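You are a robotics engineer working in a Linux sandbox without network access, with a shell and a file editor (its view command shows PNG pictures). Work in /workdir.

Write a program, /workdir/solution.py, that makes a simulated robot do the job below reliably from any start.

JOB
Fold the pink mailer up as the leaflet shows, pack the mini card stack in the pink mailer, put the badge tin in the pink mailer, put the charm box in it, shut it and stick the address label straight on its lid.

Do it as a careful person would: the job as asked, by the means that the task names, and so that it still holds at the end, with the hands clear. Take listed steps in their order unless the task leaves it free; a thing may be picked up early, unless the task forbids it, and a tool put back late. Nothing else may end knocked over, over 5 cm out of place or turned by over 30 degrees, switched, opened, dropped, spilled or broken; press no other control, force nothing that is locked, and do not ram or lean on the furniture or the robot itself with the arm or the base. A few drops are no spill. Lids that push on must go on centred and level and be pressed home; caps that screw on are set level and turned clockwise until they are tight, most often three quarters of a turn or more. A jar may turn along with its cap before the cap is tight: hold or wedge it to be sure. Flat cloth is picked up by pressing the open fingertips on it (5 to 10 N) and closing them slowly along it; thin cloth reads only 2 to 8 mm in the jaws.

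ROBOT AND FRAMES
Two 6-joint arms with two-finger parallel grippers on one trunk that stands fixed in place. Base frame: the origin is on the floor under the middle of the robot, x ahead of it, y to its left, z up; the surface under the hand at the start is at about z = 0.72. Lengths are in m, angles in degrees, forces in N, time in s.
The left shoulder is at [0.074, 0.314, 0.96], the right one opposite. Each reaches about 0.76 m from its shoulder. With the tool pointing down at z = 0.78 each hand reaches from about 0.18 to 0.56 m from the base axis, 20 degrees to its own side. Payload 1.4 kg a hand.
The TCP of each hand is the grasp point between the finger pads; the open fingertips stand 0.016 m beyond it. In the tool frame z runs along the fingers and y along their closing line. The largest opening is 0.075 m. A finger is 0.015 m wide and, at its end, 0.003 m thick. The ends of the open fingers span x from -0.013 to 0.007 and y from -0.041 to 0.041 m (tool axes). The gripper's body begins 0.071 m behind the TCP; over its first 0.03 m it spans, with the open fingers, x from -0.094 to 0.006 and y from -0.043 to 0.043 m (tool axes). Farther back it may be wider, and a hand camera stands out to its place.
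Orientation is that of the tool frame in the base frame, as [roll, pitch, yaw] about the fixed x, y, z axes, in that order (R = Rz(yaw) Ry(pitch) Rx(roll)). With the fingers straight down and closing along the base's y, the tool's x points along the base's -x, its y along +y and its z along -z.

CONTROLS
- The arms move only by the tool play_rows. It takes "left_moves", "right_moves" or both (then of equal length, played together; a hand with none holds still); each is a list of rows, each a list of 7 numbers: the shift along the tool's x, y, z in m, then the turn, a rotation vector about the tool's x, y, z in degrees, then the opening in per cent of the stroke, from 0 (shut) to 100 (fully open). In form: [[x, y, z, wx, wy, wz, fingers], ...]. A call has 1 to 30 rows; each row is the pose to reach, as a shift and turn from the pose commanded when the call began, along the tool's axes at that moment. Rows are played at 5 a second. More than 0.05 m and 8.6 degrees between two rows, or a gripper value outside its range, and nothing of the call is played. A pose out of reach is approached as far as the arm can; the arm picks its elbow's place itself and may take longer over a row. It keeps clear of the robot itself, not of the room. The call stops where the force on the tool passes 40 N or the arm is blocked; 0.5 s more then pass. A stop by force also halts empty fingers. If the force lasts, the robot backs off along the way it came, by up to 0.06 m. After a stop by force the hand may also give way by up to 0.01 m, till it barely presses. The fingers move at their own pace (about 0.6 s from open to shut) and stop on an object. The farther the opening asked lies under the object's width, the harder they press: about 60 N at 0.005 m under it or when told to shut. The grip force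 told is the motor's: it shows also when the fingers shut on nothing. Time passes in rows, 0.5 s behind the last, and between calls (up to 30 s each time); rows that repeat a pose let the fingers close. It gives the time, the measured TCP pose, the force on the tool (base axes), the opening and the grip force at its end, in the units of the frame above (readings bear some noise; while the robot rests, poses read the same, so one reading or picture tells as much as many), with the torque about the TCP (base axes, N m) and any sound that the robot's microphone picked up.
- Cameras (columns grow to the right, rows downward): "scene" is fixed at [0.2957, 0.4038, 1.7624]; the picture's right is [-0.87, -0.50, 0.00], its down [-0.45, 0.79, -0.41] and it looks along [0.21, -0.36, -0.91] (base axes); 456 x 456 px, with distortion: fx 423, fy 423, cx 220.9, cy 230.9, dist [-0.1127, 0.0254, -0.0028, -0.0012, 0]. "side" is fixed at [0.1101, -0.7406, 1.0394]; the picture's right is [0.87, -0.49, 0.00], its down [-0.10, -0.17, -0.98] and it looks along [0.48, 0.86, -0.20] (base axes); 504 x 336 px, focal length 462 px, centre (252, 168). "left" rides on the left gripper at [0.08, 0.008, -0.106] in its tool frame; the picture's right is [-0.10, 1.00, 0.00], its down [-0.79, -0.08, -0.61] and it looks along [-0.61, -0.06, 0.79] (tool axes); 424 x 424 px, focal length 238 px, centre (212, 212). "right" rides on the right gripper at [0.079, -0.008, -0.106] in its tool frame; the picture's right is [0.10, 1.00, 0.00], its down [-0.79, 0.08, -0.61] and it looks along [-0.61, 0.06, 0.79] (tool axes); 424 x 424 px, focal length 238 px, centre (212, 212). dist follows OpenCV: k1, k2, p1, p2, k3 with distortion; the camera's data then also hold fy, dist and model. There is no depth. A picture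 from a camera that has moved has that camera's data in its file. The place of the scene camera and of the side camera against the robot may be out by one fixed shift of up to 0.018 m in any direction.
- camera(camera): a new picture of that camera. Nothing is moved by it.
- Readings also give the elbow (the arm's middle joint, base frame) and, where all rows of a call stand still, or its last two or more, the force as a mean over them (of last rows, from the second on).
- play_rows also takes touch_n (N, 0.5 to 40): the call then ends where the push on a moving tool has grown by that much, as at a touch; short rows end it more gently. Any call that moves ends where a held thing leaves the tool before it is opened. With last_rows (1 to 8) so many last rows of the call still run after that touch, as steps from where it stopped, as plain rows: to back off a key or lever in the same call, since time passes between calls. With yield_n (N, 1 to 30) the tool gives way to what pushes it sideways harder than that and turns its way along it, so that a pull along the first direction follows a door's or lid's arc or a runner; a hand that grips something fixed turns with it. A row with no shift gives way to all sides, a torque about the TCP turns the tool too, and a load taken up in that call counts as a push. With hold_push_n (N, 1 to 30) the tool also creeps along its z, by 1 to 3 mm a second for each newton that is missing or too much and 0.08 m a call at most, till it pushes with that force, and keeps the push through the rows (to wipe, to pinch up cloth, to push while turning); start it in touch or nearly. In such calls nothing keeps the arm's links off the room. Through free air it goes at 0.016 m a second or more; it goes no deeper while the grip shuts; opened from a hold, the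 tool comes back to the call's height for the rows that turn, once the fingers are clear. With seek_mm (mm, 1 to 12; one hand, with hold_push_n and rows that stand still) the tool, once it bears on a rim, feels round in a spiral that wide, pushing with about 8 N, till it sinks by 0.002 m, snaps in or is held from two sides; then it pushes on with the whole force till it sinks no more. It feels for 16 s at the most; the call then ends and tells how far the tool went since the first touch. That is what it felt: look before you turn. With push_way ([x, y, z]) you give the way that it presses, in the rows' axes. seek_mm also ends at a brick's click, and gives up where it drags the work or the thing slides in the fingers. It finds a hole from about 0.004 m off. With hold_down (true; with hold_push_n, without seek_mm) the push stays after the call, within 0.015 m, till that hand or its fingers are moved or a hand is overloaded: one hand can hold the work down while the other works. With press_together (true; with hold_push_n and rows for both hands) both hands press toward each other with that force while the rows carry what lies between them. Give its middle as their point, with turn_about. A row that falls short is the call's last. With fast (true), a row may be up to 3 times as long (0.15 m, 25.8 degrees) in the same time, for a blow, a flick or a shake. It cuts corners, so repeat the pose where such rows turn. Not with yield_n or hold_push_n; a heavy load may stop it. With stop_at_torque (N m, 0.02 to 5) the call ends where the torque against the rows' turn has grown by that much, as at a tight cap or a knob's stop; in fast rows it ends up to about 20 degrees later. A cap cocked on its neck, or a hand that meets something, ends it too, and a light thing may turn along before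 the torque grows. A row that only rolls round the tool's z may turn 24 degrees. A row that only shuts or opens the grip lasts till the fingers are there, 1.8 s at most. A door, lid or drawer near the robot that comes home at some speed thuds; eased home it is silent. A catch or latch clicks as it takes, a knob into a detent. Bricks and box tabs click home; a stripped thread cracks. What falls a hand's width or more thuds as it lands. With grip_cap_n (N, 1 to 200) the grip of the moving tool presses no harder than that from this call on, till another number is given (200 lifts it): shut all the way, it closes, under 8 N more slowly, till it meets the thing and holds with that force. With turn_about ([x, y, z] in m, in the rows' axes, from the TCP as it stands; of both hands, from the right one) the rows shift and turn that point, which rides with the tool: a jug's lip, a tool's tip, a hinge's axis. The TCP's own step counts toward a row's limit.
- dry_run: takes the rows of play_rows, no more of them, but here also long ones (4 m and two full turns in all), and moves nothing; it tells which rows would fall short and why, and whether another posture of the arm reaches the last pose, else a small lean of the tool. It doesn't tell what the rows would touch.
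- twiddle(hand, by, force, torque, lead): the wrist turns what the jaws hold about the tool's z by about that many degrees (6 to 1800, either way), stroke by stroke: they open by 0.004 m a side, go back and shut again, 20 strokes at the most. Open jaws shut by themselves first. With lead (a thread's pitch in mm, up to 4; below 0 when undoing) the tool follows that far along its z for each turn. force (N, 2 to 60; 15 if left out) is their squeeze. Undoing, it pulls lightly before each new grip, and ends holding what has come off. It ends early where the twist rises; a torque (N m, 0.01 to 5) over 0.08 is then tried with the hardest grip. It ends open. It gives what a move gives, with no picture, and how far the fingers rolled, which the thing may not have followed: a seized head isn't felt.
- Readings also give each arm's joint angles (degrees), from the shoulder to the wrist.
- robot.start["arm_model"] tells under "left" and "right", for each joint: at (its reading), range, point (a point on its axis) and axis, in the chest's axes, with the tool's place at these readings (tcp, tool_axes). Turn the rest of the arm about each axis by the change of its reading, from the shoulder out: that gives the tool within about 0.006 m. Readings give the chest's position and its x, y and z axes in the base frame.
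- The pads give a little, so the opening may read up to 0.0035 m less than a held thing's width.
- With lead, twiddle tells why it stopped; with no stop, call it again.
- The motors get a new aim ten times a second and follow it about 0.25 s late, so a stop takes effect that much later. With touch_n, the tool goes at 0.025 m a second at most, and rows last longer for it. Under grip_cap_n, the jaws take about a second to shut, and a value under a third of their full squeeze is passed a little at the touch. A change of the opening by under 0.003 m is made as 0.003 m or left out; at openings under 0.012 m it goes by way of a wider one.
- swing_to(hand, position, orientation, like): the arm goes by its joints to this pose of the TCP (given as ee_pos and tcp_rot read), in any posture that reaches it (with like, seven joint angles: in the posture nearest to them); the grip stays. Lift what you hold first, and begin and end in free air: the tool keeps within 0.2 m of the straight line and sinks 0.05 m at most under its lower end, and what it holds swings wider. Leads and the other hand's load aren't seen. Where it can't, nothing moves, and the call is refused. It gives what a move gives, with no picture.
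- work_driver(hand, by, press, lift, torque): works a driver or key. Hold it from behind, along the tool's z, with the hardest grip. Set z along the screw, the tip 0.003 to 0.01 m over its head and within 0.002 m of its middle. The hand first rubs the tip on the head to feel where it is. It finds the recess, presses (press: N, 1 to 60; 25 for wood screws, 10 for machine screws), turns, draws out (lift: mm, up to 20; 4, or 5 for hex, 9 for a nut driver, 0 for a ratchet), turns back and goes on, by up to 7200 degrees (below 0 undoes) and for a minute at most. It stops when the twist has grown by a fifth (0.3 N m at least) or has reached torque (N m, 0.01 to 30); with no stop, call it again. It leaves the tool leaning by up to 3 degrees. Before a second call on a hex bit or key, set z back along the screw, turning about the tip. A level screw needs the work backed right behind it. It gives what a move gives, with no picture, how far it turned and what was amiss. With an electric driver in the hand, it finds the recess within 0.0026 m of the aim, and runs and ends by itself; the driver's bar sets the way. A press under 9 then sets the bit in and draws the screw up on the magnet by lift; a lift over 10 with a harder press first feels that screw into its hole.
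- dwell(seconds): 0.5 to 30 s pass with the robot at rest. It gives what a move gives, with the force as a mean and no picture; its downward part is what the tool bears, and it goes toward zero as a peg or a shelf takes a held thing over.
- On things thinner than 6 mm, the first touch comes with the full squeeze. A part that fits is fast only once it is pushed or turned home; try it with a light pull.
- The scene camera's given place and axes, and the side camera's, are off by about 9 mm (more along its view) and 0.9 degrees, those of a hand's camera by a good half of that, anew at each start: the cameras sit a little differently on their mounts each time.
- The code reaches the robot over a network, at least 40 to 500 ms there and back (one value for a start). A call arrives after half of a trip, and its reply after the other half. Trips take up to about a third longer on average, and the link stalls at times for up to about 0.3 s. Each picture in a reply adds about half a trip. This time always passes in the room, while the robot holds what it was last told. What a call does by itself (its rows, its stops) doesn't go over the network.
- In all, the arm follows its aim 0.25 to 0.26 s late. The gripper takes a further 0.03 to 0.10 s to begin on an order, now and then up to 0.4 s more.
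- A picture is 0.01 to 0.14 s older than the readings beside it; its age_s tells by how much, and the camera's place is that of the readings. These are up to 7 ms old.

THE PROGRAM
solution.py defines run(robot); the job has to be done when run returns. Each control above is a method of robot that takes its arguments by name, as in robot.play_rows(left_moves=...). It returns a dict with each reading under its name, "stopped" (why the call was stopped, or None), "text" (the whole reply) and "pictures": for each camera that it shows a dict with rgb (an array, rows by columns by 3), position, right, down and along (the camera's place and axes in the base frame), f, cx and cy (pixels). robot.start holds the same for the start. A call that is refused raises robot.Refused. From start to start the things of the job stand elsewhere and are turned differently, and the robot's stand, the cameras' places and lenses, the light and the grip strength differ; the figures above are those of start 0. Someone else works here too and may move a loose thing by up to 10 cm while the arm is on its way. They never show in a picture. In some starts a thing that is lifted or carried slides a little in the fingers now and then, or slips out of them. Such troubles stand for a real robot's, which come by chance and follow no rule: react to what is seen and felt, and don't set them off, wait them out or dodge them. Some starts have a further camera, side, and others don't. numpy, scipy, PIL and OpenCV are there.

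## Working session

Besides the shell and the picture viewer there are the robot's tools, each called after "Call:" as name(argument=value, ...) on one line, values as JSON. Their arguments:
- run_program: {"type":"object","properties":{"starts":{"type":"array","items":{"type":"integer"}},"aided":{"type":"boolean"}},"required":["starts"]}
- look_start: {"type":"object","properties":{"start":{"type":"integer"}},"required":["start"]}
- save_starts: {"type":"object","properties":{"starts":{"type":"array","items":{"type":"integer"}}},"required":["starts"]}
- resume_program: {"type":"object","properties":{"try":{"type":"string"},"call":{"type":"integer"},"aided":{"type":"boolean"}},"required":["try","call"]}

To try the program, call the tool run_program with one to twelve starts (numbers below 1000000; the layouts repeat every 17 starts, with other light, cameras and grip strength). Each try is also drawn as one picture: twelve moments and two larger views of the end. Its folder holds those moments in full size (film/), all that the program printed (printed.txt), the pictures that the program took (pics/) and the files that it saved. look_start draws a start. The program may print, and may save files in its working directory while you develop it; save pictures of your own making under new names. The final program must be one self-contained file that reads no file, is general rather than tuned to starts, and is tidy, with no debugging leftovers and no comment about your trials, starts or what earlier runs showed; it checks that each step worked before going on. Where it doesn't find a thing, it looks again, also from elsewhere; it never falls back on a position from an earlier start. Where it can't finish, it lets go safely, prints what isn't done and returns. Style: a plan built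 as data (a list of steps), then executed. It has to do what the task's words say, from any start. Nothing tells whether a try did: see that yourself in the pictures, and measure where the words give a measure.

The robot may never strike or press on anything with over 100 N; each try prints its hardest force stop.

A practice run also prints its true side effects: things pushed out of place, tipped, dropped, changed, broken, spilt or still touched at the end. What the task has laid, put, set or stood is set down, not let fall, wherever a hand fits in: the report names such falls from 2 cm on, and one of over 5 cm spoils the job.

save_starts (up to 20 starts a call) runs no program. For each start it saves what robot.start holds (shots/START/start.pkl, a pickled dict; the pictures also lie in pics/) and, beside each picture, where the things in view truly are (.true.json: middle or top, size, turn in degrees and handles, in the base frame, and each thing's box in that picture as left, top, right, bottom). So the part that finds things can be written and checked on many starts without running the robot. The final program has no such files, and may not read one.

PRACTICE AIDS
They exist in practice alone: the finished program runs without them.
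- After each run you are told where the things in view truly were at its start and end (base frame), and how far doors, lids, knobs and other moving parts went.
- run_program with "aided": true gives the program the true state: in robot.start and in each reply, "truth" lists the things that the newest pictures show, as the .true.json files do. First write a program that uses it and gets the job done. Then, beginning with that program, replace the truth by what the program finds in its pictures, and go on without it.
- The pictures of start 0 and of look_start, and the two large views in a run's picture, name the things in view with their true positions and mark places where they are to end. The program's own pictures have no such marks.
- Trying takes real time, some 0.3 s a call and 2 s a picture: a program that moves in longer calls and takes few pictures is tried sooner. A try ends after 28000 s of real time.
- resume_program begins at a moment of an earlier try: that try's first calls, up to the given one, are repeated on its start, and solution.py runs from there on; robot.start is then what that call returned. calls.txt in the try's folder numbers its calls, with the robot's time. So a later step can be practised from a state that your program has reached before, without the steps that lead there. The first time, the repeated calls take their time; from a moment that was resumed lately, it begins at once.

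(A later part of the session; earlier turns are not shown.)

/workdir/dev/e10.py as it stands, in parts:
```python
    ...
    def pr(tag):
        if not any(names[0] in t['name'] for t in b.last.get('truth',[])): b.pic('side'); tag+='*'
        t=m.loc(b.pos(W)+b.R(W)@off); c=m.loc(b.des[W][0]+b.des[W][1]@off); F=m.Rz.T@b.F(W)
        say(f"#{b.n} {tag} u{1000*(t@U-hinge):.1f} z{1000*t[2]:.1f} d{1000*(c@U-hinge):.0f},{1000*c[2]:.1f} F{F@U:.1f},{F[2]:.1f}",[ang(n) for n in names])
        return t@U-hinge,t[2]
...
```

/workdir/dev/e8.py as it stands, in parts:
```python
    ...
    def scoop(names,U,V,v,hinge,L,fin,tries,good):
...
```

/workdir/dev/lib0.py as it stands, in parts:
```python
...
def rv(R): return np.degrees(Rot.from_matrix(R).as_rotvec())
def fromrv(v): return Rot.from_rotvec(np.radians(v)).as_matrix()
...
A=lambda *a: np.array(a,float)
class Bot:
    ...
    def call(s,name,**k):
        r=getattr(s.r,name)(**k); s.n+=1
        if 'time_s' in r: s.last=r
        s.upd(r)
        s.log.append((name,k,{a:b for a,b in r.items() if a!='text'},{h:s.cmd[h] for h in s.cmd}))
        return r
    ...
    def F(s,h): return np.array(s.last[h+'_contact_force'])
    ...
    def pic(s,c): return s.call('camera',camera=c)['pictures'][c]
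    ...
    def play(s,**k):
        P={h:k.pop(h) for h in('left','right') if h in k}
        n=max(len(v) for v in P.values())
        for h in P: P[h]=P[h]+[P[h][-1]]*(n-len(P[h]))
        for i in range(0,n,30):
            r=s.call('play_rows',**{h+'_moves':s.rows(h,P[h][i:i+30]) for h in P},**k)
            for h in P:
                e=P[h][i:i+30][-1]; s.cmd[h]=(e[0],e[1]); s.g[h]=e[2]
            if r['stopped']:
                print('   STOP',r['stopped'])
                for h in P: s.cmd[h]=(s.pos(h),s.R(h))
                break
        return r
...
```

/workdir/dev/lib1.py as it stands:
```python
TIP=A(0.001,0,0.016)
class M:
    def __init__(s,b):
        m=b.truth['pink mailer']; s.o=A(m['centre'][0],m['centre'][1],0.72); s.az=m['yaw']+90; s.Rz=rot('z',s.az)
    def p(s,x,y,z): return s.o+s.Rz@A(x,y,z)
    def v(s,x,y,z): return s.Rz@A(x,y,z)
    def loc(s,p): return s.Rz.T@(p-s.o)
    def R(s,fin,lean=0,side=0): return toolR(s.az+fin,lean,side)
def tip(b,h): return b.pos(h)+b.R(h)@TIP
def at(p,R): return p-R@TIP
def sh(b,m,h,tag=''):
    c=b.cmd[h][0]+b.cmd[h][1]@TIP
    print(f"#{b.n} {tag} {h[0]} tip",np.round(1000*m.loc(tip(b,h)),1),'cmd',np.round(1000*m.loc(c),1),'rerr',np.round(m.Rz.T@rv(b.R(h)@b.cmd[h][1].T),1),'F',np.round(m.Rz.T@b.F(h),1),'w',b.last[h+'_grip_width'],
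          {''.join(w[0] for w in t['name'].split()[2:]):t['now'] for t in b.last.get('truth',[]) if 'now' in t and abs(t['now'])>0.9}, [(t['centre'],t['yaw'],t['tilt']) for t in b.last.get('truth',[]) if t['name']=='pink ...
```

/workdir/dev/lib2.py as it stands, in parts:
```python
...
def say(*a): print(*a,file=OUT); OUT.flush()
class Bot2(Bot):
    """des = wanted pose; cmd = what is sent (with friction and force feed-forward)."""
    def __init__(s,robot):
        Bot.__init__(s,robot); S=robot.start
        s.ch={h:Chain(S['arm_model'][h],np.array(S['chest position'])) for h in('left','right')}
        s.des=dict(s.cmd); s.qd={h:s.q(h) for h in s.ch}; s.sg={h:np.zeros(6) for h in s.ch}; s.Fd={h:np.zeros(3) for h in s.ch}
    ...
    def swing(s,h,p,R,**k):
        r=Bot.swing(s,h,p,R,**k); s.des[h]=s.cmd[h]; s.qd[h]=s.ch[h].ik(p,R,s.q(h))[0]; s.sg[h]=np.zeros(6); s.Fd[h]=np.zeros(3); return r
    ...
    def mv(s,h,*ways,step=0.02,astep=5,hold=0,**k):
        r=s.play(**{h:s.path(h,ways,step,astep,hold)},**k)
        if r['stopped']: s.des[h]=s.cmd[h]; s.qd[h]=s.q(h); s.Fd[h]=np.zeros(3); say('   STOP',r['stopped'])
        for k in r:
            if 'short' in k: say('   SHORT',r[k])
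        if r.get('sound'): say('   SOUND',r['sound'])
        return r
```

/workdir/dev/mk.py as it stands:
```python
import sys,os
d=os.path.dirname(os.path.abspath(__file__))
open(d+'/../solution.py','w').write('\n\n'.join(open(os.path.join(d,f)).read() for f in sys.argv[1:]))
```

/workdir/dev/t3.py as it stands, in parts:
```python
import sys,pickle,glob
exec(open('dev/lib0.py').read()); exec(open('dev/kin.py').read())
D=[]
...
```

Call:
run_program(starts=[0,17,34,51], aided=true)

```text
start 0: the program crashed; ended at 12 s after 7 calls; force stops 0; side effects: swap box is still touched; swap box front is still touched; picture: runs/018_start0/film.png
truly, at the start (base frame, m): pink mailer middle [0.454, 0.009, 0.721], turned -91.0 degrees; mini card stack middle [0.682, 0.254, 0.734], turned -122.0 degrees; pink mailer inside top [0.458, 0.009, 0.723], turned -91.0 degrees; badge tin middle [0.597, 0.292, 0.734], turned -136.0 degrees; charm box middle [0.543, 0.369, 0.734], turned -131.0 degrees; address label middle [0.491, -0.324, 0.795], turned -122.0 degrees; pink mailer right front ear middle [0.372, -0.098, 0.721], turned to -0.0 degrees (shut 90.0, open 0.0); pink mailer front wall middle [0.372, 0.01, 0.721], turned to 0.0 degrees (shut 90.0, open 0.0); pink mailer right outer wall middle [0.453, -0.111, 0.721], turned to -0.0 degrees (shut 90.0, open 0.0); pink mailer left front ear middle [0.374, 0.117, 0.721], turned to -0.0 degrees (shut 90.0, open 0.0); pink mailer right wall top middle [0.453, -0.146, 0.721], turned to -0.0 degrees (shut 90.0, open 0.0); pink mailer right inner wall middle [0.453, -0.18, 0.721], turned to -0.0 degrees (shut 90.0, open 0.0); pink mailer left outer wall middle [0.455, 0.129, 0.721], turned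 to -0.0 degrees (shut 90.0, open 0.0); pink mailer right back ear middle [0.535, -0.099, 0.721], turned to 0.0 degrees (shut 90.0, open 0.0); pink mailer back wall middle [0.538, 0.008, 0.721], turned to -0.0 degrees (shut 90.0, open 0.0); pink mailer left wall top middle [0.456, 0.164, 0.721], turned to -0.0 degrees (shut 90.0, open 0.0)
truly, at the end (base frame, m): pink mailer middle [0.454, 0.009, 0.721], turned -91.0 degrees; mini card stack middle [0.682, 0.254, 0.734], turned -122.0 degrees; pink mailer inside top [0.458, 0.009, 0.723], turned -91.0 degrees; badge tin middle [0.597, 0.292, 0.734], turned -136.0 degrees; charm box middle [0.543, 0.369, 0.734], turned -131.0 degrees; address label middle [0.491, -0.324, 0.795], turned -122.0 degrees; pink mailer front wall middle [0.372, 0.01, 0.722], turned to 0.0 degrees (shut 90.0, open 0.0); pink mailer right front ear middle [0.372, -0.098, 0.722], turned to -0.0 degrees (shut 90.0, open 0.0); pink mailer back wall middle [0.538, 0.008, 0.721], turned to 0.0 degrees (shut 90.0, open 0.0); pink mailer left outer wall middle [0.455, 0.129, 0.721], turned to 0.0 degrees (shut 90.0, open 0.0); pink mailer left back ear middle [0.537, 0.116, 0.721], turned to 0.0 degrees (shut 90.0, open 0.0); pink mailer left wall top middle [0.456, 0.164, 0.722], turned to -0.0 degrees (shut 90.0, open 0.0); pink mailer left front ear middle [0.374, 0.117, 0.722], turned to 0.0 degrees (shut 90.0, open 0.0); pink mailer right outer wall middle [0.453, -0.111, 0.722], turned to 0.0 degrees (shut 90.0, open 0.0); pink mailer lid middle [0.619, 0.007, 0.722], turned to -0.0 degrees (shut 90.0, open 0.0); pink mailer left inner wall middle [0.456, 0.198, 0.722], turned to -0.0 degrees (shut 90.0, open 0.0)
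truly, parts that move: pink mailer right front ear turns from 90 (shut) to 0 (open) degrees: -0 at the start, -0 to -0 on the way, -0 at the end; pink mailer front wall turns from 90 (shut) to 0 (open) degrees: 0 at the start, 0 to 0 on the way, 0 at the end; pink mailer right outer wall turns from 90 (shut) to 0 (open) degrees: -0 at the start, -0 to -0 on the way, 0 at the end; pink mailer left front ear turns from 90 (shut) to 0 (open) degrees: -0 at the start, -0 to -0 on the way, 0 at the end; pink mailer right wall top turns from 90 (shut) to 0 (open) degrees: -0 at the start, -0 to -0 on the way, -0 at the end; pink mailer right inner wall turns from 90 (shut) to 0 (open) degrees: -0 at the start, -0 to -0 on the way, -0 at the end; pink mailer left outer wall turns from 90 (shut) to 0 (open) degrees: -0 at the start, -0 to -0 on the way, 0 at the end; pink mailer right back ear turns from 90 (shut) to 0 (open) degrees: 0 at the start, 0 to 0 on the way, 0 at the end
T0 1798282097.600315
Traceback (most recent call last):
  File "solution.py", line 173, in run
    b.mv(W,P(ue-0.006,z1+0.025,l1,push,0),step=0.05,astep=8.5); pr('flick')
    ~~~~^^^^^^^^^^^^^^^^^^^^^^^^^^^^^^^^^^^^^^^^^^^^^^^^^^^^^^
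  File "solution.py", line 144, in mv
    r=s.play(**{h:s.path(h,ways,step,astep,hold)},**k)
  File "solution.py", line 45, in play
    r=s.call('play_rows',**{h+'_moves':s.rows(h,P[h][i:i+30]) for h in P},**k)
  File "solution.py", line 20, in call
    r=getattr(s.r,name)(**k); s.n+=1
Refused: row 1 steps farther than a row can; nothing moved

start 17: the program crashed; ended at 12 s after 7 calls; force stops 0; side effects: swap box is still touched; swap box front is still touched; picture: runs/018_start17/film.png
truly, at the start (base frame, m): pink mailer middle [0.454, 0.009, 0.721], turned -91.0 degrees; mini card stack middle [0.682, 0.254, 0.734], turned -122.0 degrees; pink mailer inside top [0.458, 0.009, 0.723], turned -91.0 degrees; badge tin middle [0.597, 0.292, 0.734], turned -136.0 degrees; charm box middle [0.543, 0.369, 0.734], turned -131.0 degrees; address label middle [0.491, -0.324, 0.795], turned -122.0 degrees; pink mailer left front ear middle [0.374, 0.117, 0.721], turned to -0.0 degrees (shut 90.0, open 0.0); pink mailer left inner wall middle [0.456, 0.198, 0.721], turned to -0.0 degrees (shut 90.0, open 0.0); pink mailer left wall top middle [0.456, 0.164, 0.721], turned to -0.0 degrees (shut 90.0, open 0.0); pink mailer left outer wall middle [0.455, 0.129, 0.721], turned to -0.0 degrees (shut 90.0, open 0.0); pink mailer right front ear middle [0.372, -0.098, 0.721], turned to -0.0 degrees (shut 90.0, open 0.0); pink mailer front wall middle [0.372, 0.01, 0.721], turned to 0.0 degrees (shut 90.0, open 0.0); pink mailer right outer wall middle [0.453, -0.111, 0.721], turned to -0.0 degrees (shut 90.0, open 0.0); pink mailer left back ear middle [0.537, 0.116, 0.721], turned to 0.0 degrees (shut 90.0, open 0.0); pink mailer right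 wall top middle [0.453, -0.146, 0.721], turned to -0.0 degrees (shut 90.0, open 0.0); pink mailer right inner wall middle [0.453, -0.18, 0.721], turned to -0.0 degrees (shut 90.0, open 0.0)
truly, at the end (base frame, m): pink mailer middle [0.454, 0.009, 0.721], turned -91.0 degrees; mini card stack middle [0.682, 0.254, 0.734], turned -122.0 degrees; pink mailer inside top [0.458, 0.009, 0.723], turned -91.0 degrees; badge tin middle [0.597, 0.292, 0.734], turned -136.0 degrees; charm box middle [0.543, 0.369, 0.734], turned -131.0 degrees; address label middle [0.491, -0.324, 0.795], turned -122.0 degrees; pink mailer front wall middle [0.372, 0.01, 0.722], turned to 0.1 degrees (shut 90.0, open 0.0); pink mailer right front ear middle [0.372, -0.098, 0.722], turned to -0.0 degrees (shut 90.0, open 0.0); pink mailer back wall middle [0.538, 0.008, 0.721], turned to 0.0 degrees (shut 90.0, open 0.0); pink mailer left outer wall middle [0.455, 0.129, 0.721], turned to 0.0 degrees (shut 90.0, open 0.0); pink mailer left back ear middle [0.537, 0.116, 0.721], turned to 0.0 degrees (shut 90.0, open 0.0); pink mailer left wall top middle [0.456, 0.164, 0.722], turned to -0.0 degrees (shut 90.0, open 0.0); pink mailer left front ear middle [0.374, 0.117, 0.722], turned to 0.0 degrees (shut 90.0, open 0.0); pink mailer right outer wall middle [0.453, -0.111, 0.722], turned to 0.0 degrees (shut 90.0, open 0.0); pink mailer left inner wall middle [0.456, 0.198, 0.722], turned to -0.0 degrees (shut 90.0, open 0.0); pink mailer lid middle [0.619, 0.007, 0.722], turned to -0.0 degrees (shut 90.0, open 0.0)
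truly, parts that move: pink mailer left front ear turns from 90 (shut) to 0 (open) degrees: -0 at the start, -0 to -0 on the way, 0 at the end; pink mailer left inner wall turns from 90 (shut) to 0 (open) degrees: -0 at the start, -0 to -0 on the way, -0 at the end; pink mailer left wall top turns from 90 (shut) to 0 (open) degrees: -0 at the start, -0 to -0 on the way, -0 at the end; pink mailer left outer wall turns from 90 (shut) to 0 (open) degrees: -0 at the start, -0 to -0 on the way, 0 at the end; pink mailer right front ear turns from 90 (shut) to 0 (open) degrees: -0 at the start, -0 to -0 on the way, -0 at the end; pink mailer front wall turns from 90 (shut) to 0 (open) degrees: 0 at the start, 0 to 0.1 on the way, 0.1 at the end; pink mailer right outer wall turns from 90 (shut) to 0 (open) degrees: -0 at the start, -0 to -0 on the way, 0 at the end; pink mailer left back ear turns from 90 (shut) to 0 (open) degrees: 0 at the start, 0 to 0 on the way, 0 at the end
T0 1798282094.7724586
Traceback (most recent call last):
  File "solution.py", line 173, in run
    b.mv(W,P(ue-0.006,z1+0.025,l1,push,0),step=0.05,astep=8.5); pr('flick')
    ~~~~^^^^^^^^^^^^^^^^^^^^^^^^^^^^^^^^^^^^^^^^^^^^^^^^^^^^^^
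  File "solution.py", line 144, in mv
    r=s.play(**{h:s.path(h,ways,step,astep,hold)},**k)
  File "solution.py", line 45, in play
    r=s.call('play_rows',**{h+'_moves':s.rows(h,P[h][i:i+30]) for h in P},**k)
  File "solution.py", line 20, in call
    r=getattr(s.r,name)(**k); s.n+=1
Refused: row 1 steps farther than a row can; nothing moved

start 34: the program crashed; ended at 12 s after 7 calls; force stops 0; side effects: swap box is still touched; swap box front is still touched; picture: runs/018_start34/film.png
truly, at the start (base frame, m): pink mailer middle [0.454, 0.009, 0.721], turned -91.0 degrees; mini card stack middle [0.682, 0.254, 0.734], turned -122.0 degrees; pink mailer inside top [0.458, 0.009, 0.723], turned -91.0 degrees; badge tin middle [0.597, 0.292, 0.734], turned -136.0 degrees; charm box middle [0.543, 0.369, 0.734], turned -131.0 degrees; address label middle [0.491, -0.324, 0.795], turned -122.0 degrees; pink mailer right front ear middle [0.372, -0.098, 0.721], turned to -0.0 degrees (shut 90.0, open 0.0); pink mailer front wall middle [0.372, 0.01, 0.721], turned to 0.0 degrees (shut 90.0, open 0.0); pink mailer right outer wall middle [0.453, -0.111, 0.721], turned to -0.0 degrees (shut 90.0, open 0.0); pink mailer right wall top middle [0.453, -0.146, 0.721], turned to -0.0 degrees (shut 90.0, open 0.0); pink mailer right inner wall middle [0.453, -0.18, 0.721], turned to -0.0 degrees (shut 90.0, open 0.0); pink mailer right back ear middle [0.535, -0.099, 0.721], turned to 0.0 degrees (shut 90.0, open 0.0); pink mailer left front ear middle [0.374, 0.117, 0.721], turned to -0.0 degrees (shut 90.0, open 0.0); pink mailer back wall middle [0.538, 0.008, 0.721], turned to -0.0 degrees (shut 90.0, open 0.0); pink mailer left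 outer wall middle [0.455, 0.129, 0.721], turned to -0.0 degrees (shut 90.0, open 0.0); pink mailer left wall top middle [0.456, 0.164, 0.721], turned to -0.0 degrees (shut 90.0, open 0.0)
truly, at the end (base frame, m): pink mailer middle [0.454, 0.009, 0.721], turned -91.0 degrees; mini card stack middle [0.682, 0.254, 0.734], turned -122.0 degrees; pink mailer inside top [0.458, 0.009, 0.723], turned -91.0 degrees; badge tin middle [0.597, 0.292, 0.734], turned -136.0 degrees; charm box middle [0.543, 0.369, 0.734], turned -131.0 degrees; address label middle [0.491, -0.324, 0.795], turned -122.0 degrees; pink mailer front wall middle [0.372, 0.01, 0.722], turned to 0.0 degrees (shut 90.0, open 0.0); pink mailer back wall middle [0.538, 0.008, 0.721], turned to 0.0 degrees (shut 90.0, open 0.0); pink mailer right front ear middle [0.372, -0.098, 0.722], turned to -0.0 degrees (shut 90.0, open 0.0); pink mailer left outer wall middle [0.455, 0.129, 0.721], turned to 0.0 degrees (shut 90.0, open 0.0); pink mailer left back ear middle [0.537, 0.116, 0.721], turned to 0.0 degrees (shut 90.0, open 0.0); pink mailer left wall top middle [0.456, 0.164, 0.722], turned to -0.0 degrees (shut 90.0, open 0.0); pink mailer left front ear middle [0.374, 0.117, 0.721], turned to 0.0 degrees (shut 90.0, open 0.0); pink mailer right outer wall middle [0.453, -0.111, 0.722], turned to 0.0 degrees (shut 90.0, open 0.0); pink mailer lid middle [0.619, 0.007, 0.722], turned to -0.0 degrees (shut 90.0, open 0.0); pink mailer left inner wall middle [0.456, 0.198, 0.722], turned to -0.0 degrees (shut 90.0, open 0.0)
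truly, parts that move: pink mailer right front ear turns from 90 (shut) to 0 (open) degrees: -0 at the start, -0 to -0 on the way, -0 at the end; pink mailer front wall turns from 90 (shut) to 0 (open) degrees: 0 at the start, 0 to 0 on the way, 0 at the end; pink mailer right outer wall turns from 90 (shut) to 0 (open) degrees: -0 at the start, -0 to -0 on the way, 0 at the end; pink mailer right wall top turns from 90 (shut) to 0 (open) degrees: -0 at the start, -0 to -0 on the way, -0 at the end; pink mailer right inner wall turns from 90 (shut) to 0 (open) degrees: -0 at the start, -0 to -0 on the way, -0 at the end; pink mailer right back ear turns from 90 (shut) to 0 (open) degrees: 0 at the start, 0 to 0 on the way, 0 at the end; pink mailer left front ear turns from 90 (shut) to 0 (open) degrees: -0 at the start, -0 to -0 on the way, 0 at the end; pink mailer back wall turns from 90 (shut) to 0 (open) degrees: -0 at the start, -0 to -0 on the way, 0 at the end
T0 1798282101.7390373
Traceback (most recent call last):
  File "solution.py", line 173, in run
    b.mv(W,P(ue-0.006,z1+0.025,l1,push,0),step=0.05,astep=8.5); pr('flick')
    ~~~~^^^^^^^^^^^^^^^^^^^^^^^^^^^^^^^^^^^^^^^^^^^^^^^^^^^^^^
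  File "solution.py", line 144, in mv
    r=s.play(**{h:s.path(h,ways,step,astep,hold)},**k)
  File "solution.py", line 45, in play
    r=s.call('play_rows',**{h+'_moves':s.rows(h,P[h][i:i+30]) for h in P},**k)
  File "solution.py", line 20, in call
    r=getattr(s.r,name)(**k); s.n+=1
Refused: row 1 steps farther than a row can; nothing moved

start 51: the program crashed; ended at 12 s after 7 calls; force stops 0; side effects: swap box is still touched; swap box front is still touched; picture: runs/018_start51/film.png
truly, at the start (base frame, m): pink mailer middle [0.454, 0.009, 0.721], turned -91.0 degrees; mini card stack middle [0.682, 0.254, 0.734], turned -122.0 degrees; pink mailer inside top [0.458, 0.009, 0.723], turned -91.0 degrees; badge tin middle [0.597, 0.292, 0.734], turned -136.0 degrees; charm box middle [0.543, 0.369, 0.734], turned -131.0 degrees; address label middle [0.491, -0.324, 0.795], turned -122.0 degrees; pink mailer right front ear middle [0.372, -0.098, 0.721], turned to -0.0 degrees (shut 90.0, open 0.0); pink mailer front wall middle [0.372, 0.01, 0.721], turned to 0.0 degrees (shut 90.0, open 0.0); pink mailer right outer wall middle [0.453, -0.111, 0.721], turned to -0.0 degrees (shut 90.0, open 0.0); pink mailer right wall top middle [0.453, -0.146, 0.721], turned to -0.0 degrees (shut 90.0, open 0.0); pink mailer right inner wall middle [0.453, -0.18, 0.721], turned to -0.0 degrees (shut 90.0, open 0.0); pink mailer left front ear middle [0.374, 0.117, 0.721], turned to -0.0 degrees (shut 90.0, open 0.0); pink mailer right back ear middle [0.535, -0.099, 0.721], turned to 0.0 degrees (shut 90.0, open 0.0); pink mailer back wall middle [0.538, 0.008, 0.721], turned to -0.0 degrees (shut 90.0, open 0.0); pink mailer left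 outer wall middle [0.455, 0.129, 0.721], turned to -0.0 degrees (shut 90.0, open 0.0); pink mailer left wall top middle [0.456, 0.164, 0.721], turned to -0.0 degrees (shut 90.0, open 0.0)
truly, at the end (base frame, m): pink mailer middle [0.454, 0.009, 0.721], turned -91.0 degrees; mini card stack middle [0.682, 0.254, 0.734], turned -122.0 degrees; pink mailer inside top [0.458, 0.009, 0.723], turned -91.0 degrees; badge tin middle [0.597, 0.292, 0.734], turned -136.0 degrees; charm box middle [0.543, 0.369, 0.734], turned -131.0 degrees; address label middle [0.491, -0.324, 0.795], turned -122.0 degrees; pink mailer front wall middle [0.372, 0.01, 0.722], turned to 0.1 degrees (shut 90.0, open 0.0); pink mailer back wall middle [0.538, 0.008, 0.721], turned to 0.0 degrees (shut 90.0, open 0.0); pink mailer right front ear middle [0.372, -0.098, 0.722], turned to -0.0 degrees (shut 90.0, open 0.0); pink mailer left outer wall middle [0.455, 0.129, 0.721], turned to 0.0 degrees (shut 90.0, open 0.0); pink mailer left back ear middle [0.537, 0.116, 0.721], turned to 0.0 degrees (shut 90.0, open 0.0); pink mailer left wall top middle [0.456, 0.164, 0.722], turned to -0.0 degrees (shut 90.0, open 0.0); pink mailer left front ear middle [0.374, 0.117, 0.722], turned to 0.0 degrees (shut 90.0, open 0.0); pink mailer right outer wall middle [0.453, -0.111, 0.721], turned to 0.0 degrees (shut 90.0, open 0.0); pink mailer lid middle [0.619, 0.007, 0.722], turned to -0.0 degrees (shut 90.0, open 0.0); pink mailer left inner wall middle [0.456, 0.198, 0.722], turned to -0.0 degrees (shut 90.0, open 0.0)
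truly, parts that move: pink mailer right front ear turns from 90 (shut) to 0 (open) degrees: -0 at the start, -0 to -0 on the way, -0 at the end; pink mailer front wall turns from 90 (shut) to 0 (open) degrees: 0 at the start, 0 to 0.1 on the way, 0.1 at the end; pink mailer right outer wall turns from 90 (shut) to 0 (open) degrees: -0 at the start, -0 to -0 on the way, 0 at the end; pink mailer right wall top turns from 90 (shut) to 0 (open) degrees: -0 at the start, -0 to -0 on the way, -0 at the end; pink mailer right inner wall turns from 90 (shut) to 0 (open) degrees: -0 at the start, -0 to -0 on the way, -0 at the end; pink mailer left front ear turns from 90 (shut) to 0 (open) degrees: -0 at the start, -0 to -0 on the way, 0 at the end; pink mailer right back ear turns from 90 (shut) to 0 (open) degrees: 0 at the start, 0 to 0 on the way, 0 at the end; pink mailer back wall turns from 90 (shut) to 0 (open) degrees: -0 at the start, -0 to -0 on the way, 0 at the end
T0 1798282094.775003
Traceback (most recent call last):
  File "solution.py", line 173, in run
    b.mv(W,P(ue-0.006,z1+0.025,l1,push,0),step=0.05,astep=8.5); pr('flick')
    ~~~~^^^^^^^^^^^^^^^^^^^^^^^^^^^^^^^^^^^^^^^^^^^^^^^^^^^^^^
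  File "solution.py", line 144, in mv
    r=s.play(**{h:s.path(h,ways,step,astep,hold)},**k)
  File "solution.py", line 45, in play
    r=s.call('play_rows',**{h+'_moves':s.rows(h,P[h][i:i+30]) for h in P},**k)
  File "solution.py", line 20, in call
    r=getattr(s.r,name)(**k); s.n+=1
Refused: row 1 steps farther than a row can; nothing moved
```

```bash
cd /workdir && for s in 0 17 34 51; do cat runs/018_start$s/out.txt; done
```

```text
hold [0.0225 0.0459 0.0036] [ 0.3  0.5 20.7]
#4 down u76.0 z-3.0 d76,-7.0 F2.8,3.7 [0.0]
#5 in u56.7 z-2.7 d48,-3.0 F5.3,3.1 [0.0]
#6 set 0 3 u56.2 z-2.7 d55,-2.7 F4.8,1.5 [0.0]
hold [0.024  0.0507 0.0032] [ 0.2  1.8 20.6]
#4 down u75.4 z-2.9 d76,-7.0 F2.1,4.0 [0.0]
#5 in u56.2 z-2.8 d48,-2.9 F6.5,4.0 [0.0]
#6 set 0 3 u56.1 z-2.8 d54,-2.8 F4.4,0.6 [0.1]
hold [0.0233 0.0453 0.0032] [-0.5  1.2 21.2]
#4 down u73.1 z-3.0 d76,-7.0 F3.0,4.3 [0.0]
#5 in u56.4 z-2.8 d48,-3.0 F5.2,3.9 [0.0]
#6 set 0 3 u56.1 z-2.6 d54,-2.8 F3.5,2.9 [0.0]
hold [0.0221 0.0449 0.0034] [-2.2  2.6 20.8]
#4 down u75.5 z-3.1 d76,-7.0 F3.3,4.1 [0.0]
#5 in u56.7 z-3.1 d48,-3.1 F5.9,4.4 [0.0]
#6 set 0 3 u56.1 z-2.8 d55,-3.1 F4.1,3.4 [0.1]
```

```bash
cd /workdir && python3 - <<'EOF'
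s=open('dev/lib0.py').read()
s=s.replace("""        for i in range(0,n,30):
            r=s.call('play_rows'""","""        lim=3 if k.get('fast') else 1; Q={h:[] for h in P}
        for i in range(n):
            prev={h:(P[h][i-1] if i else s.cmd[h]) for h in P}
            c=max(max(np.linalg.norm(P[h][i][0]-prev[h][0])/0.049,np.linalg.norm(rv(prev[h][1].T@P[h][i][1]))/8.5) for h in P)/lim; c=max(1,int(np.ceil(c)))
            for h in P:
                w=rv(prev[h][1].T@P[h][i][1]); Q[h]+=[(prev[h][0]+(P[h][i][0]-prev[h][0])*j/c,prev[h][1]@fromrv(w*j/c),P[h][i][2]) for j in range(1,c+1)]
        P=Q; n=max(len(v) for v in P.values())
        for i in range(0,n,30):
            r=s.call('play_rows'""")
open('dev/lib0.py','w').write(s)
s=open('dev/e10.py').read()
s=s.replace("step=0.05,astep=8.5); pr('flick')","step=0.05,astep=20,fast=True); pr('flick')")
open('dev/e10.py','w').write(s)
EOF
python3 dev/mk.py lib0.py kin.py lib1.py lib2.py e10.py
```

```text
(no output)
```

Call:
run_program(starts=[0,17], aided=true)

```text
start 0: the program ran to its end; ended at 31 s after 20 calls; force stops 0; side effects: swap box is still touched; picture: runs/019_start0/film.png
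truly, at the start (base frame, m): pink mailer middle [0.454, 0.009, 0.721], turned -91.0 degrees; mini card stack middle [0.682, 0.254, 0.734], turned -122.0 degrees; pink mailer inside top [0.458, 0.009, 0.723], turned -91.0 degrees; badge tin middle [0.597, 0.292, 0.734], turned -136.0 degrees; charm box middle [0.543, 0.369, 0.734], turned -131.0 degrees; address label middle [0.491, -0.324, 0.795], turned -122.0 degrees; pink mailer right front ear middle [0.372, -0.098, 0.721], turned to -0.0 degrees (shut 90.0, open 0.0); pink mailer front wall middle [0.372, 0.01, 0.721], turned to 0.0 degrees (shut 90.0, open 0.0); pink mailer right outer wall middle [0.453, -0.111, 0.721], turned to -0.0 degrees (shut 90.0, open 0.0); pink mailer left front ear middle [0.374, 0.117, 0.721], turned to -0.0 degrees (shut 90.0, open 0.0); pink mailer right wall top middle [0.453, -0.146, 0.721], turned to -0.0 degrees (shut 90.0, open 0.0); pink mailer right inner wall middle [0.453, -0.18, 0.721], turned to -0.0 degrees (shut 90.0, open 0.0); pink mailer left outer wall middle [0.455, 0.129, 0.721], turned to -0.0 degrees (shut 90.0, open 0.0); pink mailer right back ear middle [0.535, -0.099, 0.721], turned to 0.0 degrees (shut 90.0, open 0.0); pink mailer back wall middle [0.538, 0.008, 0.721], turned to -0.0 degrees (shut 90.0, open 0.0); pink mailer left wall top middle [0.456, 0.164, 0.721], turned to -0.0 degrees (shut 90.0, open 0.0)
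truly, at the end (base frame, m): pink mailer middle [0.456, 0.008, 0.721], turned -90.0 degrees; mini card stack middle [0.682, 0.254, 0.734], turned -122.0 degrees; pink mailer inside top [0.46, 0.008, 0.723], turned -90.0 degrees; badge tin middle [0.597, 0.292, 0.734], turned -136.0 degrees; charm box middle [0.543, 0.369, 0.734], turned -131.0 degrees; address label middle [0.491, -0.324, 0.795], turned -122.0 degrees; pink mailer front wall middle [0.373, 0.008, 0.722], turned to 1.1 degrees (shut 90.0, open 0.0); pink mailer back wall middle [0.539, 0.009, 0.722], turned to 0.0 degrees (shut 90.0, open 0.0); pink mailer left outer wall middle [0.455, 0.128, 0.721], turned to 0.0 degrees (shut 90.0, open 0.0); pink mailer right front ear middle [0.375, -0.1, 0.722], turned to -0.0 degrees (shut 90.0, open 0.0); pink mailer left back ear middle [0.537, 0.116, 0.722], turned to 0.0 degrees (shut 90.0, open 0.0); pink mailer left wall top middle [0.455, 0.163, 0.722], turned to -0.0 degrees (shut 90.0, open 0.0); pink mailer left front ear middle [0.374, 0.115, 0.722], turned to 0.0 degrees (shut 90.0, open 0.0); pink mailer left inner wall middle [0.455, 0.197, 0.722], turned to -0.0 degrees (shut 90.0, open 0.0); pink mailer lid middle [0.62, 0.01, 0.722], turned to -0.0 degrees (shut 90.0, open 0.0); pink mailer left lid wing middle [0.62, 0.11, 0.722], turned to 0.0 degrees (shut 90.0, open 0.0)
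truly, parts that move: pink mailer right front ear turns from 90 (shut) to 0 (open) degrees: -0 at the start, -0 to -0 on the way, -0 at the end; pink mailer front wall turns from 90 (shut) to 0 (open) degrees: 0 at the start, 0 to 1.1 on the way, 1.1 at the end; pink mailer right outer wall turns from 90 (shut) to 0 (open) degrees: -0 at the start, -0 to 0.2 on the way, 0.2 at the end; pink mailer left front ear turns from 90 (shut) to 0 (open) degrees: -0 at the start, -0 to -0 on the way, 0 at the end; pink mailer right wall top turns from 90 (shut) to 0 (open) degrees: -0 at the start, -0 to -0 on the way, -0 at the end; pink mailer right inner wall turns from 90 (shut) to 0 (open) degrees: -0 at the start, -0 to -0 on the way, -0 at the end; pink mailer left outer wall turns from 90 (shut) to 0 (open) degrees: -0 at the start, -0 to -0 on the way, 0 at the end; pink mailer right back ear turns from 90 (shut) to 0 (open) degrees: 0 at the start, 0 to 0 on the way, 0 at the end
T0 1798282238.2227976

start 17: the program ran to its end; ended at 32 s after 20 calls; force stops 0; side effects: swap box is still touched; picture: runs/019_start17/film.png
truly, at the start (base frame, m): pink mailer middle [0.454, 0.009, 0.721], turned -91.0 degrees; mini card stack middle [0.682, 0.254, 0.734], turned -122.0 degrees; pink mailer inside top [0.458, 0.009, 0.723], turned -91.0 degrees; badge tin middle [0.597, 0.292, 0.734], turned -136.0 degrees; charm box middle [0.543, 0.369, 0.734], turned -131.0 degrees; address label middle [0.491, -0.324, 0.795], turned -122.0 degrees; pink mailer left front ear middle [0.374, 0.117, 0.721], turned to -0.0 degrees (shut 90.0, open 0.0); pink mailer left inner wall middle [0.456, 0.198, 0.721], turned to -0.0 degrees (shut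 90.0, open 0.0); pink mailer left wall top middle [0.456, 0.164, 0.721], turned to -0.0 degrees (shut 90.0, open 0.0); pink mailer left outer wall middle [0.455, 0.129, 0.721], turned to -0.0 degrees (shut 90.0, open 0.0); pink mailer right front ear middle [0.372, -0.098, 0.721], turned to -0.0 degrees (shut 90.0, open 0.0); pink mailer front wall middle [0.372, 0.01, 0.721], turned to 0.0 degrees (shut 90.0, open 0.0); pink mailer right outer wall middle [0.453, -0.111, 0.721], turned to -0.0 degrees (shut 90.0, open 0.0); pink mailer left back ear middle [0.537, 0.116, 0.721], turned to 0.0 degrees (shut 90.0, open 0.0); pink mailer right wall top middle [0.453, -0.146, 0.721], turned to -0.0 degrees (shut 90.0, open 0.0); pink mailer right inner wall middle [0.453, -0.18, 0.721], turned to -0.0 degrees (shut 90.0, open 0.0)
truly, at the end (base frame, m): pink mailer middle [0.456, 0.008, 0.721], turned -89.0 degrees; mini card stack middle [0.682, 0.254, 0.734], turned -122.0 degrees; pink mailer inside top [0.46, 0.008, 0.723], turned -89.0 degrees; badge tin middle [0.597, 0.292, 0.734], turned -136.0 degrees; charm box middle [0.543, 0.369, 0.734], turned -131.0 degrees; address label middle [0.491, -0.324, 0.795], turned -122.0 degrees; pink mailer front wall middle [0.374, 0.007, 0.722], turned to 0.6 degrees (shut 90.0, open 0.0); pink mailer back wall middle [0.54, 0.009, 0.722], turned to 0.0 degrees (shut 90.0, open 0.0); pink mailer left outer wall middle [0.455, 0.128, 0.721], turned to 0.0 degrees (shut 90.0, open 0.0); pink mailer left back ear middle [0.536, 0.117, 0.722], turned to 0.0 degrees (shut 90.0, open 0.0); pink mailer right front ear middle [0.376, -0.101, 0.722], turned to -0.0 degrees (shut 90.0, open 0.0); pink mailer left wall top middle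 [0.454, 0.163, 0.722], turned to -0.0 degrees (shut 90.0, open 0.0); pink mailer left front ear middle [0.373, 0.114, 0.722], turned to 0.0 degrees (shut 90.0, open 0.0); pink mailer left inner wall middle [0.454, 0.197, 0.722], turned to -0.0 degrees (shut 90.0, open 0.0); pink mailer lid middle [0.621, 0.01, 0.722], turned to -0.0 degrees (shut 90.0, open 0.0); pink mailer left lid wing middle [0.619, 0.11, 0.722], turned to 0.0 degrees (shut 90.0, open 0.0)
truly, parts that move: pink mailer left front ear turns from 90 (shut) to 0 (open) degrees: -0 at the start, -0 to -0 on the way, 0 at the end; pink mailer left inner wall turns from 90 (shut) to 0 (open) degrees: -0 at the start, -0 to -0 on the way, -0 at the end; pink mailer left wall top turns from 90 (shut) to 0 (open) degrees: -0 at the start, -0 to -0 on the way, -0 at the end; pink mailer left outer wall turns from 90 (shut) to 0 (open) degrees: -0 at the start, -0 to -0 on the way, 0 at the end; pink mailer right front ear turns from 90 (shut) to 0 (open) degrees: -0 at the start, -0 to -0 on the way, -0 at the end; pink mailer front wall turns from 90 (shut) to 0 (open) degrees: 0 at the start, 0 to 1 on the way, 0.6 at the end; pink mailer right outer wall turns from 90 (shut) to 0 (open) degrees: -0 at the start, -0 to 0.3 on the way, 0.3 at the end; pink mailer left back ear turns from 90 (shut) to 0 (open) degrees: 0 at the start, 0 to 0 on the way, 0 at the end
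T0 1798282236.5769913
```

```bash
cd /workdir && for s in 0 17; do cat runs/019_start$s/out.txt; done
```

```text
hold [0.0213 0.0454 0.0034] [-3.3  2.  21.3]
#4 down u75.1 z-3.3 d76,-7.0 F4.0,6.0 [0.0]
#5 in u56.6 z-2.9 d48,-3.3 F4.5,3.8 [0.0]
#6 set 0 3 u56.1 z-2.6 d55,-2.9 F5.0,1.5 [0.0]
#7 flick u42.2 z27.6 d51,22.1 F-1.2,-0.4 [0.8]
#8 out u71.6 z-0.6 d69,1.1 F1.1,1.1 [0.8]
#9 set -4 3 u55.9 z-2.2 d55,-2.9 F4.1,4.8 [0.6]
#10 flick u41.3 z28.5 d51,22.1 F-0.9,-0.7 [1.1]
#11 out u68.7 z1.5 d69,1.1 F1.6,1.4 [1.1]
#12 set 0 6 u53.8 z-2.1 d55,-2.9 F6.8,1.1 [0.7]
#13 flick u32.0 z32.4 d51,22.1 F-1.9,-1.8 [0.4]
#14 out u70.1 z-0.2 d69,1.1 F3.2,1.2 [0.4]
#15 set 4 3 u54.8 z-2.8 d55,-2.9 F1.6,0.7 [0.2]
#16 flick u40.4 z27.6 d51,22.1 F-1.9,0.8 [0.9]
#17 out u70.1 z-0.0 d69,1.1 F2.1,1.4 [0.9]
#18 set -4 6 u52.9 z-2.1 d55,-2.9 F6.4,2.0 [0.1]
#19 flick u30.3 z32.8 d51,22.1 F-0.9,-0.3 [1.1]
#20 out u67.1 z1.8 d69,1.1 F2.3,0.9 [1.1]
hold [0.0247 0.0499 0.0031] [-2.9  3.  21.6]
#4 down u75.4 z-3.2 d76,-7.0 F3.7,5.8 [0.0]
#5 in u56.6 z-2.9 d48,-3.2 F6.9,5.1 [0.0]
#6 set 0 3 u56.0 z-2.9 d55,-2.9 F4.9,2.2 [0.0]
#7 flick u41.0 z28.5 d51,22.1 F-2.5,0.2 [1.0]
#8 out u71.5 z-0.7 d69,1.1 F1.5,0.4 [1.0]
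#9 set -4 3 u55.4 z-1.9 d55,-2.9 F3.4,1.4 [0.9]
#10 flick u40.6 z26.7 d51,22.1 F-1.1,1.1 [1.0]
#11 out u68.7 z1.5 d69,1.1 F1.5,0.6 [1.0]
#12 set 0 6 u54.5 z-2.6 d55,-2.9 F4.8,3.1 [0.0]
#13 flick u30.5 z33.3 d51,22.1 F-0.9,-0.4 [0.9]
#14 out u69.9 z1.1 d69,1.1 F0.4,0.3 [0.8]
#15 set 4 3 u54.0 z-3.0 d55,-2.9 F3.8,1.6 [0.6]
#16 flick u39.5 z26.2 d51,22.1 F-2.6,-0.1 [1.0]
#17 out u69.6 z2.0 d69,1.1 F-0.7,0.6 [1.0]
#18 set -4 6 u34.9 z4.9 d55,-2.9 F2.0,1.2 [0.6]
#19 flick u28.4 z34.3 d51,22.1 F-0.3,-1.4 [0.6]
#20 out u67.1 z2.1 d69,1.1 F0.6,1.1 [0.6]
```

```bash
cd /workdir
cat > dev/e11.py <<'EOF'
def run(robot):
    robot.start.setdefault('arm_model',ARM)
    b=Bot2(robot); t0=time.time()
    b.truth['pink mailer']={'centre':[0.376,0.038],'yaw':-100}; m=M(b)
    W='right'
    names=['right outer wall','right wall top','right inner wall'];U=A(0,-1,0); V=A(1,0,0); v=-0.02; hinge=0.088
    def pr(tag):
        if not any('right outer' in t['name'] for t in b.last.get('truth',[])): b.pic('side'); tag+='*'
        t=m.loc(tip(b,W)); F=m.Rz.T@b.F(W)
        say(f"#{b.n} {tag} u{1000*(t@U-hinge):.1f} z{1000*t[2]:.1f} F{F@U:.1f},{F[2]:.1f}",[b.truth[n]['now'] for n in names])
    R=m.R(-10,0,0)
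    P=lambda u,z,f=0: (at(m.p(*(U*(hinge+u)+V*v+A(0,0,z))),R),R,0,A(0,0,-f))
    b.swing(W,*P(0.06,0.06)[:2]); pr('start')
    b.mv(W,P(0.06,0.16),P(-0.05,0.16),P(-0.055,0.115)); pr('over')
    b.mv(W,P(0.0,0.10),P(0.05,0.08)); pr('push')
    b.mv(W,P(0.0,0.10),P(-0.04,0.125)); pr('rel')
    b.mv(W,P(0.0,0.10),P(0.05,0.08),P(0.06,0.04),step=0.015); pr('push')
    b.mv(W,P(0.05,0.08),P(0.0,0.11),P(-0.03,0.13)); pr('rel')
    b.mv(W,P(0.0,0.10),P(0.05,0.08),P(0.06,0.04),P(0.05,0.012),step=0.015);b.mv(W,P(0.05,0,4),step=0.005); pr('flat')
    b.mv(W,P(0.05,0.08),P(0.0,0.11),P(-0.03,0.13)); pr('rel')
    b.mv(W,P(0.0,0.10),P(0.05,0.08),P(0.06,0.04),P(0.05,0.012),step=0.015);b.mv(W,P(0.05,0,4),step=0.005); b.call('dwell',seconds=12); pr('flat')
    b.mv(W,P(0.05,0.08),P(0.0,0.11),P(-0.03,0.13)); pr('rel')
    b.pic('side'); b.pic('right')
EOF
python3 - <<'EOF'
import pickle
S=pickle.load(open('/workdir/shots/6/start.pkl','rb'))
open('/workdir/dev/arm.py','w').write('ARM='+repr(S['arm_model'])+'\n')
EOF
python3 dev/mk.py lib0.py kin.py arm.py lib1.py lib2.py e11.py; tail -4 runs/017_start23/calls.txt
```

```text
28 66.7 s play_rows
29 75.3 s dwell
30 75.4 s camera
31 75.5 s camera
```

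Call:
resume_program(try="017_start23", call=29, aided=true)

```text
start 23: the program ran to its end; ended at 115 s after 15 calls; force stops 0; side effects: swap box is still touched; picture: runs/020_start23/film.png
truly, at the start (base frame, m): pink mailer middle [0.379, 0.035, 0.721], turned -98.0 degrees; mini card stack middle [0.535, 0.41, 0.734], turned 20.0 degrees; pink mailer inside top [0.383, 0.034, 0.723], turned -98.0 degrees; badge tin middle [0.579, 0.329, 0.734], turned 6.0 degrees; charm box middle [0.576, 0.234, 0.734], turned 11.0 degrees; address label middle [0.458, -0.385, 0.795], turned -66.0 degrees; pink mailer right front ear middle [0.284, -0.061, 0.721], turned to -0.0 degrees (shut 90.0, open 0.0); pink mailer front wall middle [0.297, 0.046, 0.721], turned to 0.0 degrees (shut 90.0, open 0.0); pink mailer right outer wall middle [0.363, -0.084, 0.721], turned to -0.0 degrees (shut 90.0, open 0.0); pink mailer right wall top middle [0.358, -0.118, 0.721], turned to -0.0 degrees (shut 90.0, open 0.0); pink mailer right inner wall middle [0.354, -0.152, 0.721], turned to -0.0 degrees (shut 90.0, open 0.0); pink mailer right back ear middle [0.445, -0.082, 0.721], turned to 0.0 degrees (shut 90.0, open 0.0); pink mailer back wall middle [0.461, 0.024, 0.721], turned to -0.0 degrees (shut 90.0, open 0.0); pink mailer left front ear middle [0.312, 0.152, 0.721], turned to -0.0 degrees (shut 90.0, open 0.0); pink mailer left outer wall middle [0.395, 0.154, 0.721], turned to -0.0 degrees (shut 90.0, open 0.0); pink mailer right lid wing middle [0.528, -0.086, 0.721], turned to 0.0 degrees (shut 90.0, open 0.0)
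truly, at the end (base frame, m): pink mailer middle [0.376, 0.038, 0.721], turned -100.0 degrees; mini card stack middle [0.535, 0.41, 0.734], turned 20.0 degrees; pink mailer inside top [0.38, 0.037, 0.723], turned -100.0 degrees; badge tin middle [0.579, 0.329, 0.734], turned 6.0 degrees; charm box middle [0.576, 0.234, 0.734], turned 11.0 degrees; address label middle [0.458, -0.385, 0.795], turned -66.0 degrees; pink mailer left outer wall middle [0.397, 0.156, 0.722], turned to 0.1 degrees (shut 90.0, open 0.0); pink mailer left back ear middle [0.475, 0.13, 0.722], turned to 0.1 degrees (shut 90.0, open 0.0); pink mailer left wall top middle [0.403, 0.191, 0.722], turned to -0.0 degrees (shut 90.0, open 0.0); pink mailer left front ear middle [0.315, 0.158, 0.722], turned to 0.0 degrees (shut 90.0, open 0.0); pink mailer back wall middle [0.458, 0.024, 0.721], turned to 0.0 degrees (shut 90.0, open 0.0); pink mailer left inner wall middle [0.409, 0.224, 0.722], turned to -0.0 degrees (shut 90.0, open 0.0); pink mailer front wall middle [0.295, 0.053, 0.722], turned to 0.0 degrees (shut 90.0, open 0.0); pink mailer right outer wall middle [0.355, -0.079, 0.73], turned to 16.0 degrees (shut 90.0, open 0.0); pink mailer right wall top middle [0.349, -0.111, 0.741], turned to 19.7 degrees (shut 90.0, open 0.0); pink mailer left lid wing middle [0.555, 0.108, 0.722], turned to 0.0 degrees (shut 90.0, open 0.0)
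truly, parts that move: pink mailer right front ear turns from 90 (shut) to 0 (open) degrees: -0 at the start, -0 to -0 on the way, 0 at the end; pink mailer front wall turns from 90 (shut) to 0 (open) degrees: 0 at the start, 0 to 0 on the way, 0 at the end; pink mailer right outer wall turns from 90 (shut) to 0 (open) degrees: -0 at the start, -0.1 to 141.1 on the way, 16 at the end; pink mailer right wall top turns from 90 (shut) to 0 (open) degrees: -0 at the start, -0 to 51.3 on the way, 19.7 at the end; pink mailer right inner wall turns from 90 (shut) to 0 (open) degrees: -0 at the start, -0 to 17.9 on the way, 4.6 at the end; pink mailer right back ear turns from 90 (shut) to 0 (open) degrees: 0 at the start, 0 to 0 on the way, 0 at the end; pink mailer back wall turns from 90 (shut) to 0 (open) degrees: -0 at the start, -0 to 0.3 on the way, 0 at the end; pink mailer left front ear turns from 90 (shut) to 0 (open) degrees: -0 at the start, -0 to -0 on the way, 0 at the end
```

```bash
cd /workdir && cat runs/020*/out.txt
```

```text
#1 start u63.0 z54.1 F0.2,-1.8 [83.9, 24.2, 6.8]
#2 over u-54.6 z115.6 F-0.8,1.2 [83.9, 24.2, 6.8]
#3 push u48.5 z80.9 F-3.2,-0.7 [46.3, 18.7, 4.6]
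#4 rel u-40.1 z124.4 F4.8,-0.5 [65.8, 18.9, 4.6]
#5 push u58.3 z39.8 F0.4,2.6 [26.4, 18.8, 4.5]
#6 rel u-30.1 z131.7 F3.5,-0.6 [49.7, 18.8, 4.5]
#8 flat u51.2 z1.5 F0.4,6.7 [-0.0, 19.4, 4.5]
#9 rel u-30.8 z128.6 F3.9,-0.8 [21.4, 19.4, 4.6]
#12 flat u51.3 z1.4 F1.5,8.0 [-0.1, 19.7, 4.6]
#13 rel u-28.5 z130.4 F4.8,-0.1 [16.0, 19.7, 4.6]
```

```bash
cd /workdir
python3 - <<'EOF'
import cv2,numpy as np,glob
fs=['runs/004_start0/pics/003_side.png','runs/004_start0/pics/007_side.png','runs/004_start0/pics/010_side.png','runs/004_start0/pics/014_side.png']+sorted(glob.glob('runs/020_start23/pics/*side.png'))[-1:]+sorted(glob.glob('runs/017_start23/pics/*side.png'))[-1:]
print(fs)
ims=[cv2.resize(cv2.imread(f),None,fx=1.5,fy=1.5,interpolation=cv2.INTER_CUBIC) for f in fs]
ims=[np.clip((i/255.)**0.7*255,0,255).astype('uint8') for i in ims]
cv2.imwrite('v/a.png',np.vstack([np.hstack(ims[i:i+2]) for i in (0,2,4)]))
EOF
```

```text
['runs/004_start0/pics/003_side.png', 'runs/004_start0/pics/007_side.png', 'runs/004_start0/pics/010_side.png', 'runs/004_start0/pics/014_side.png', 'runs/020_start23/pics/058_side.png', 'runs/017_start23/pics/040_side.png']
```

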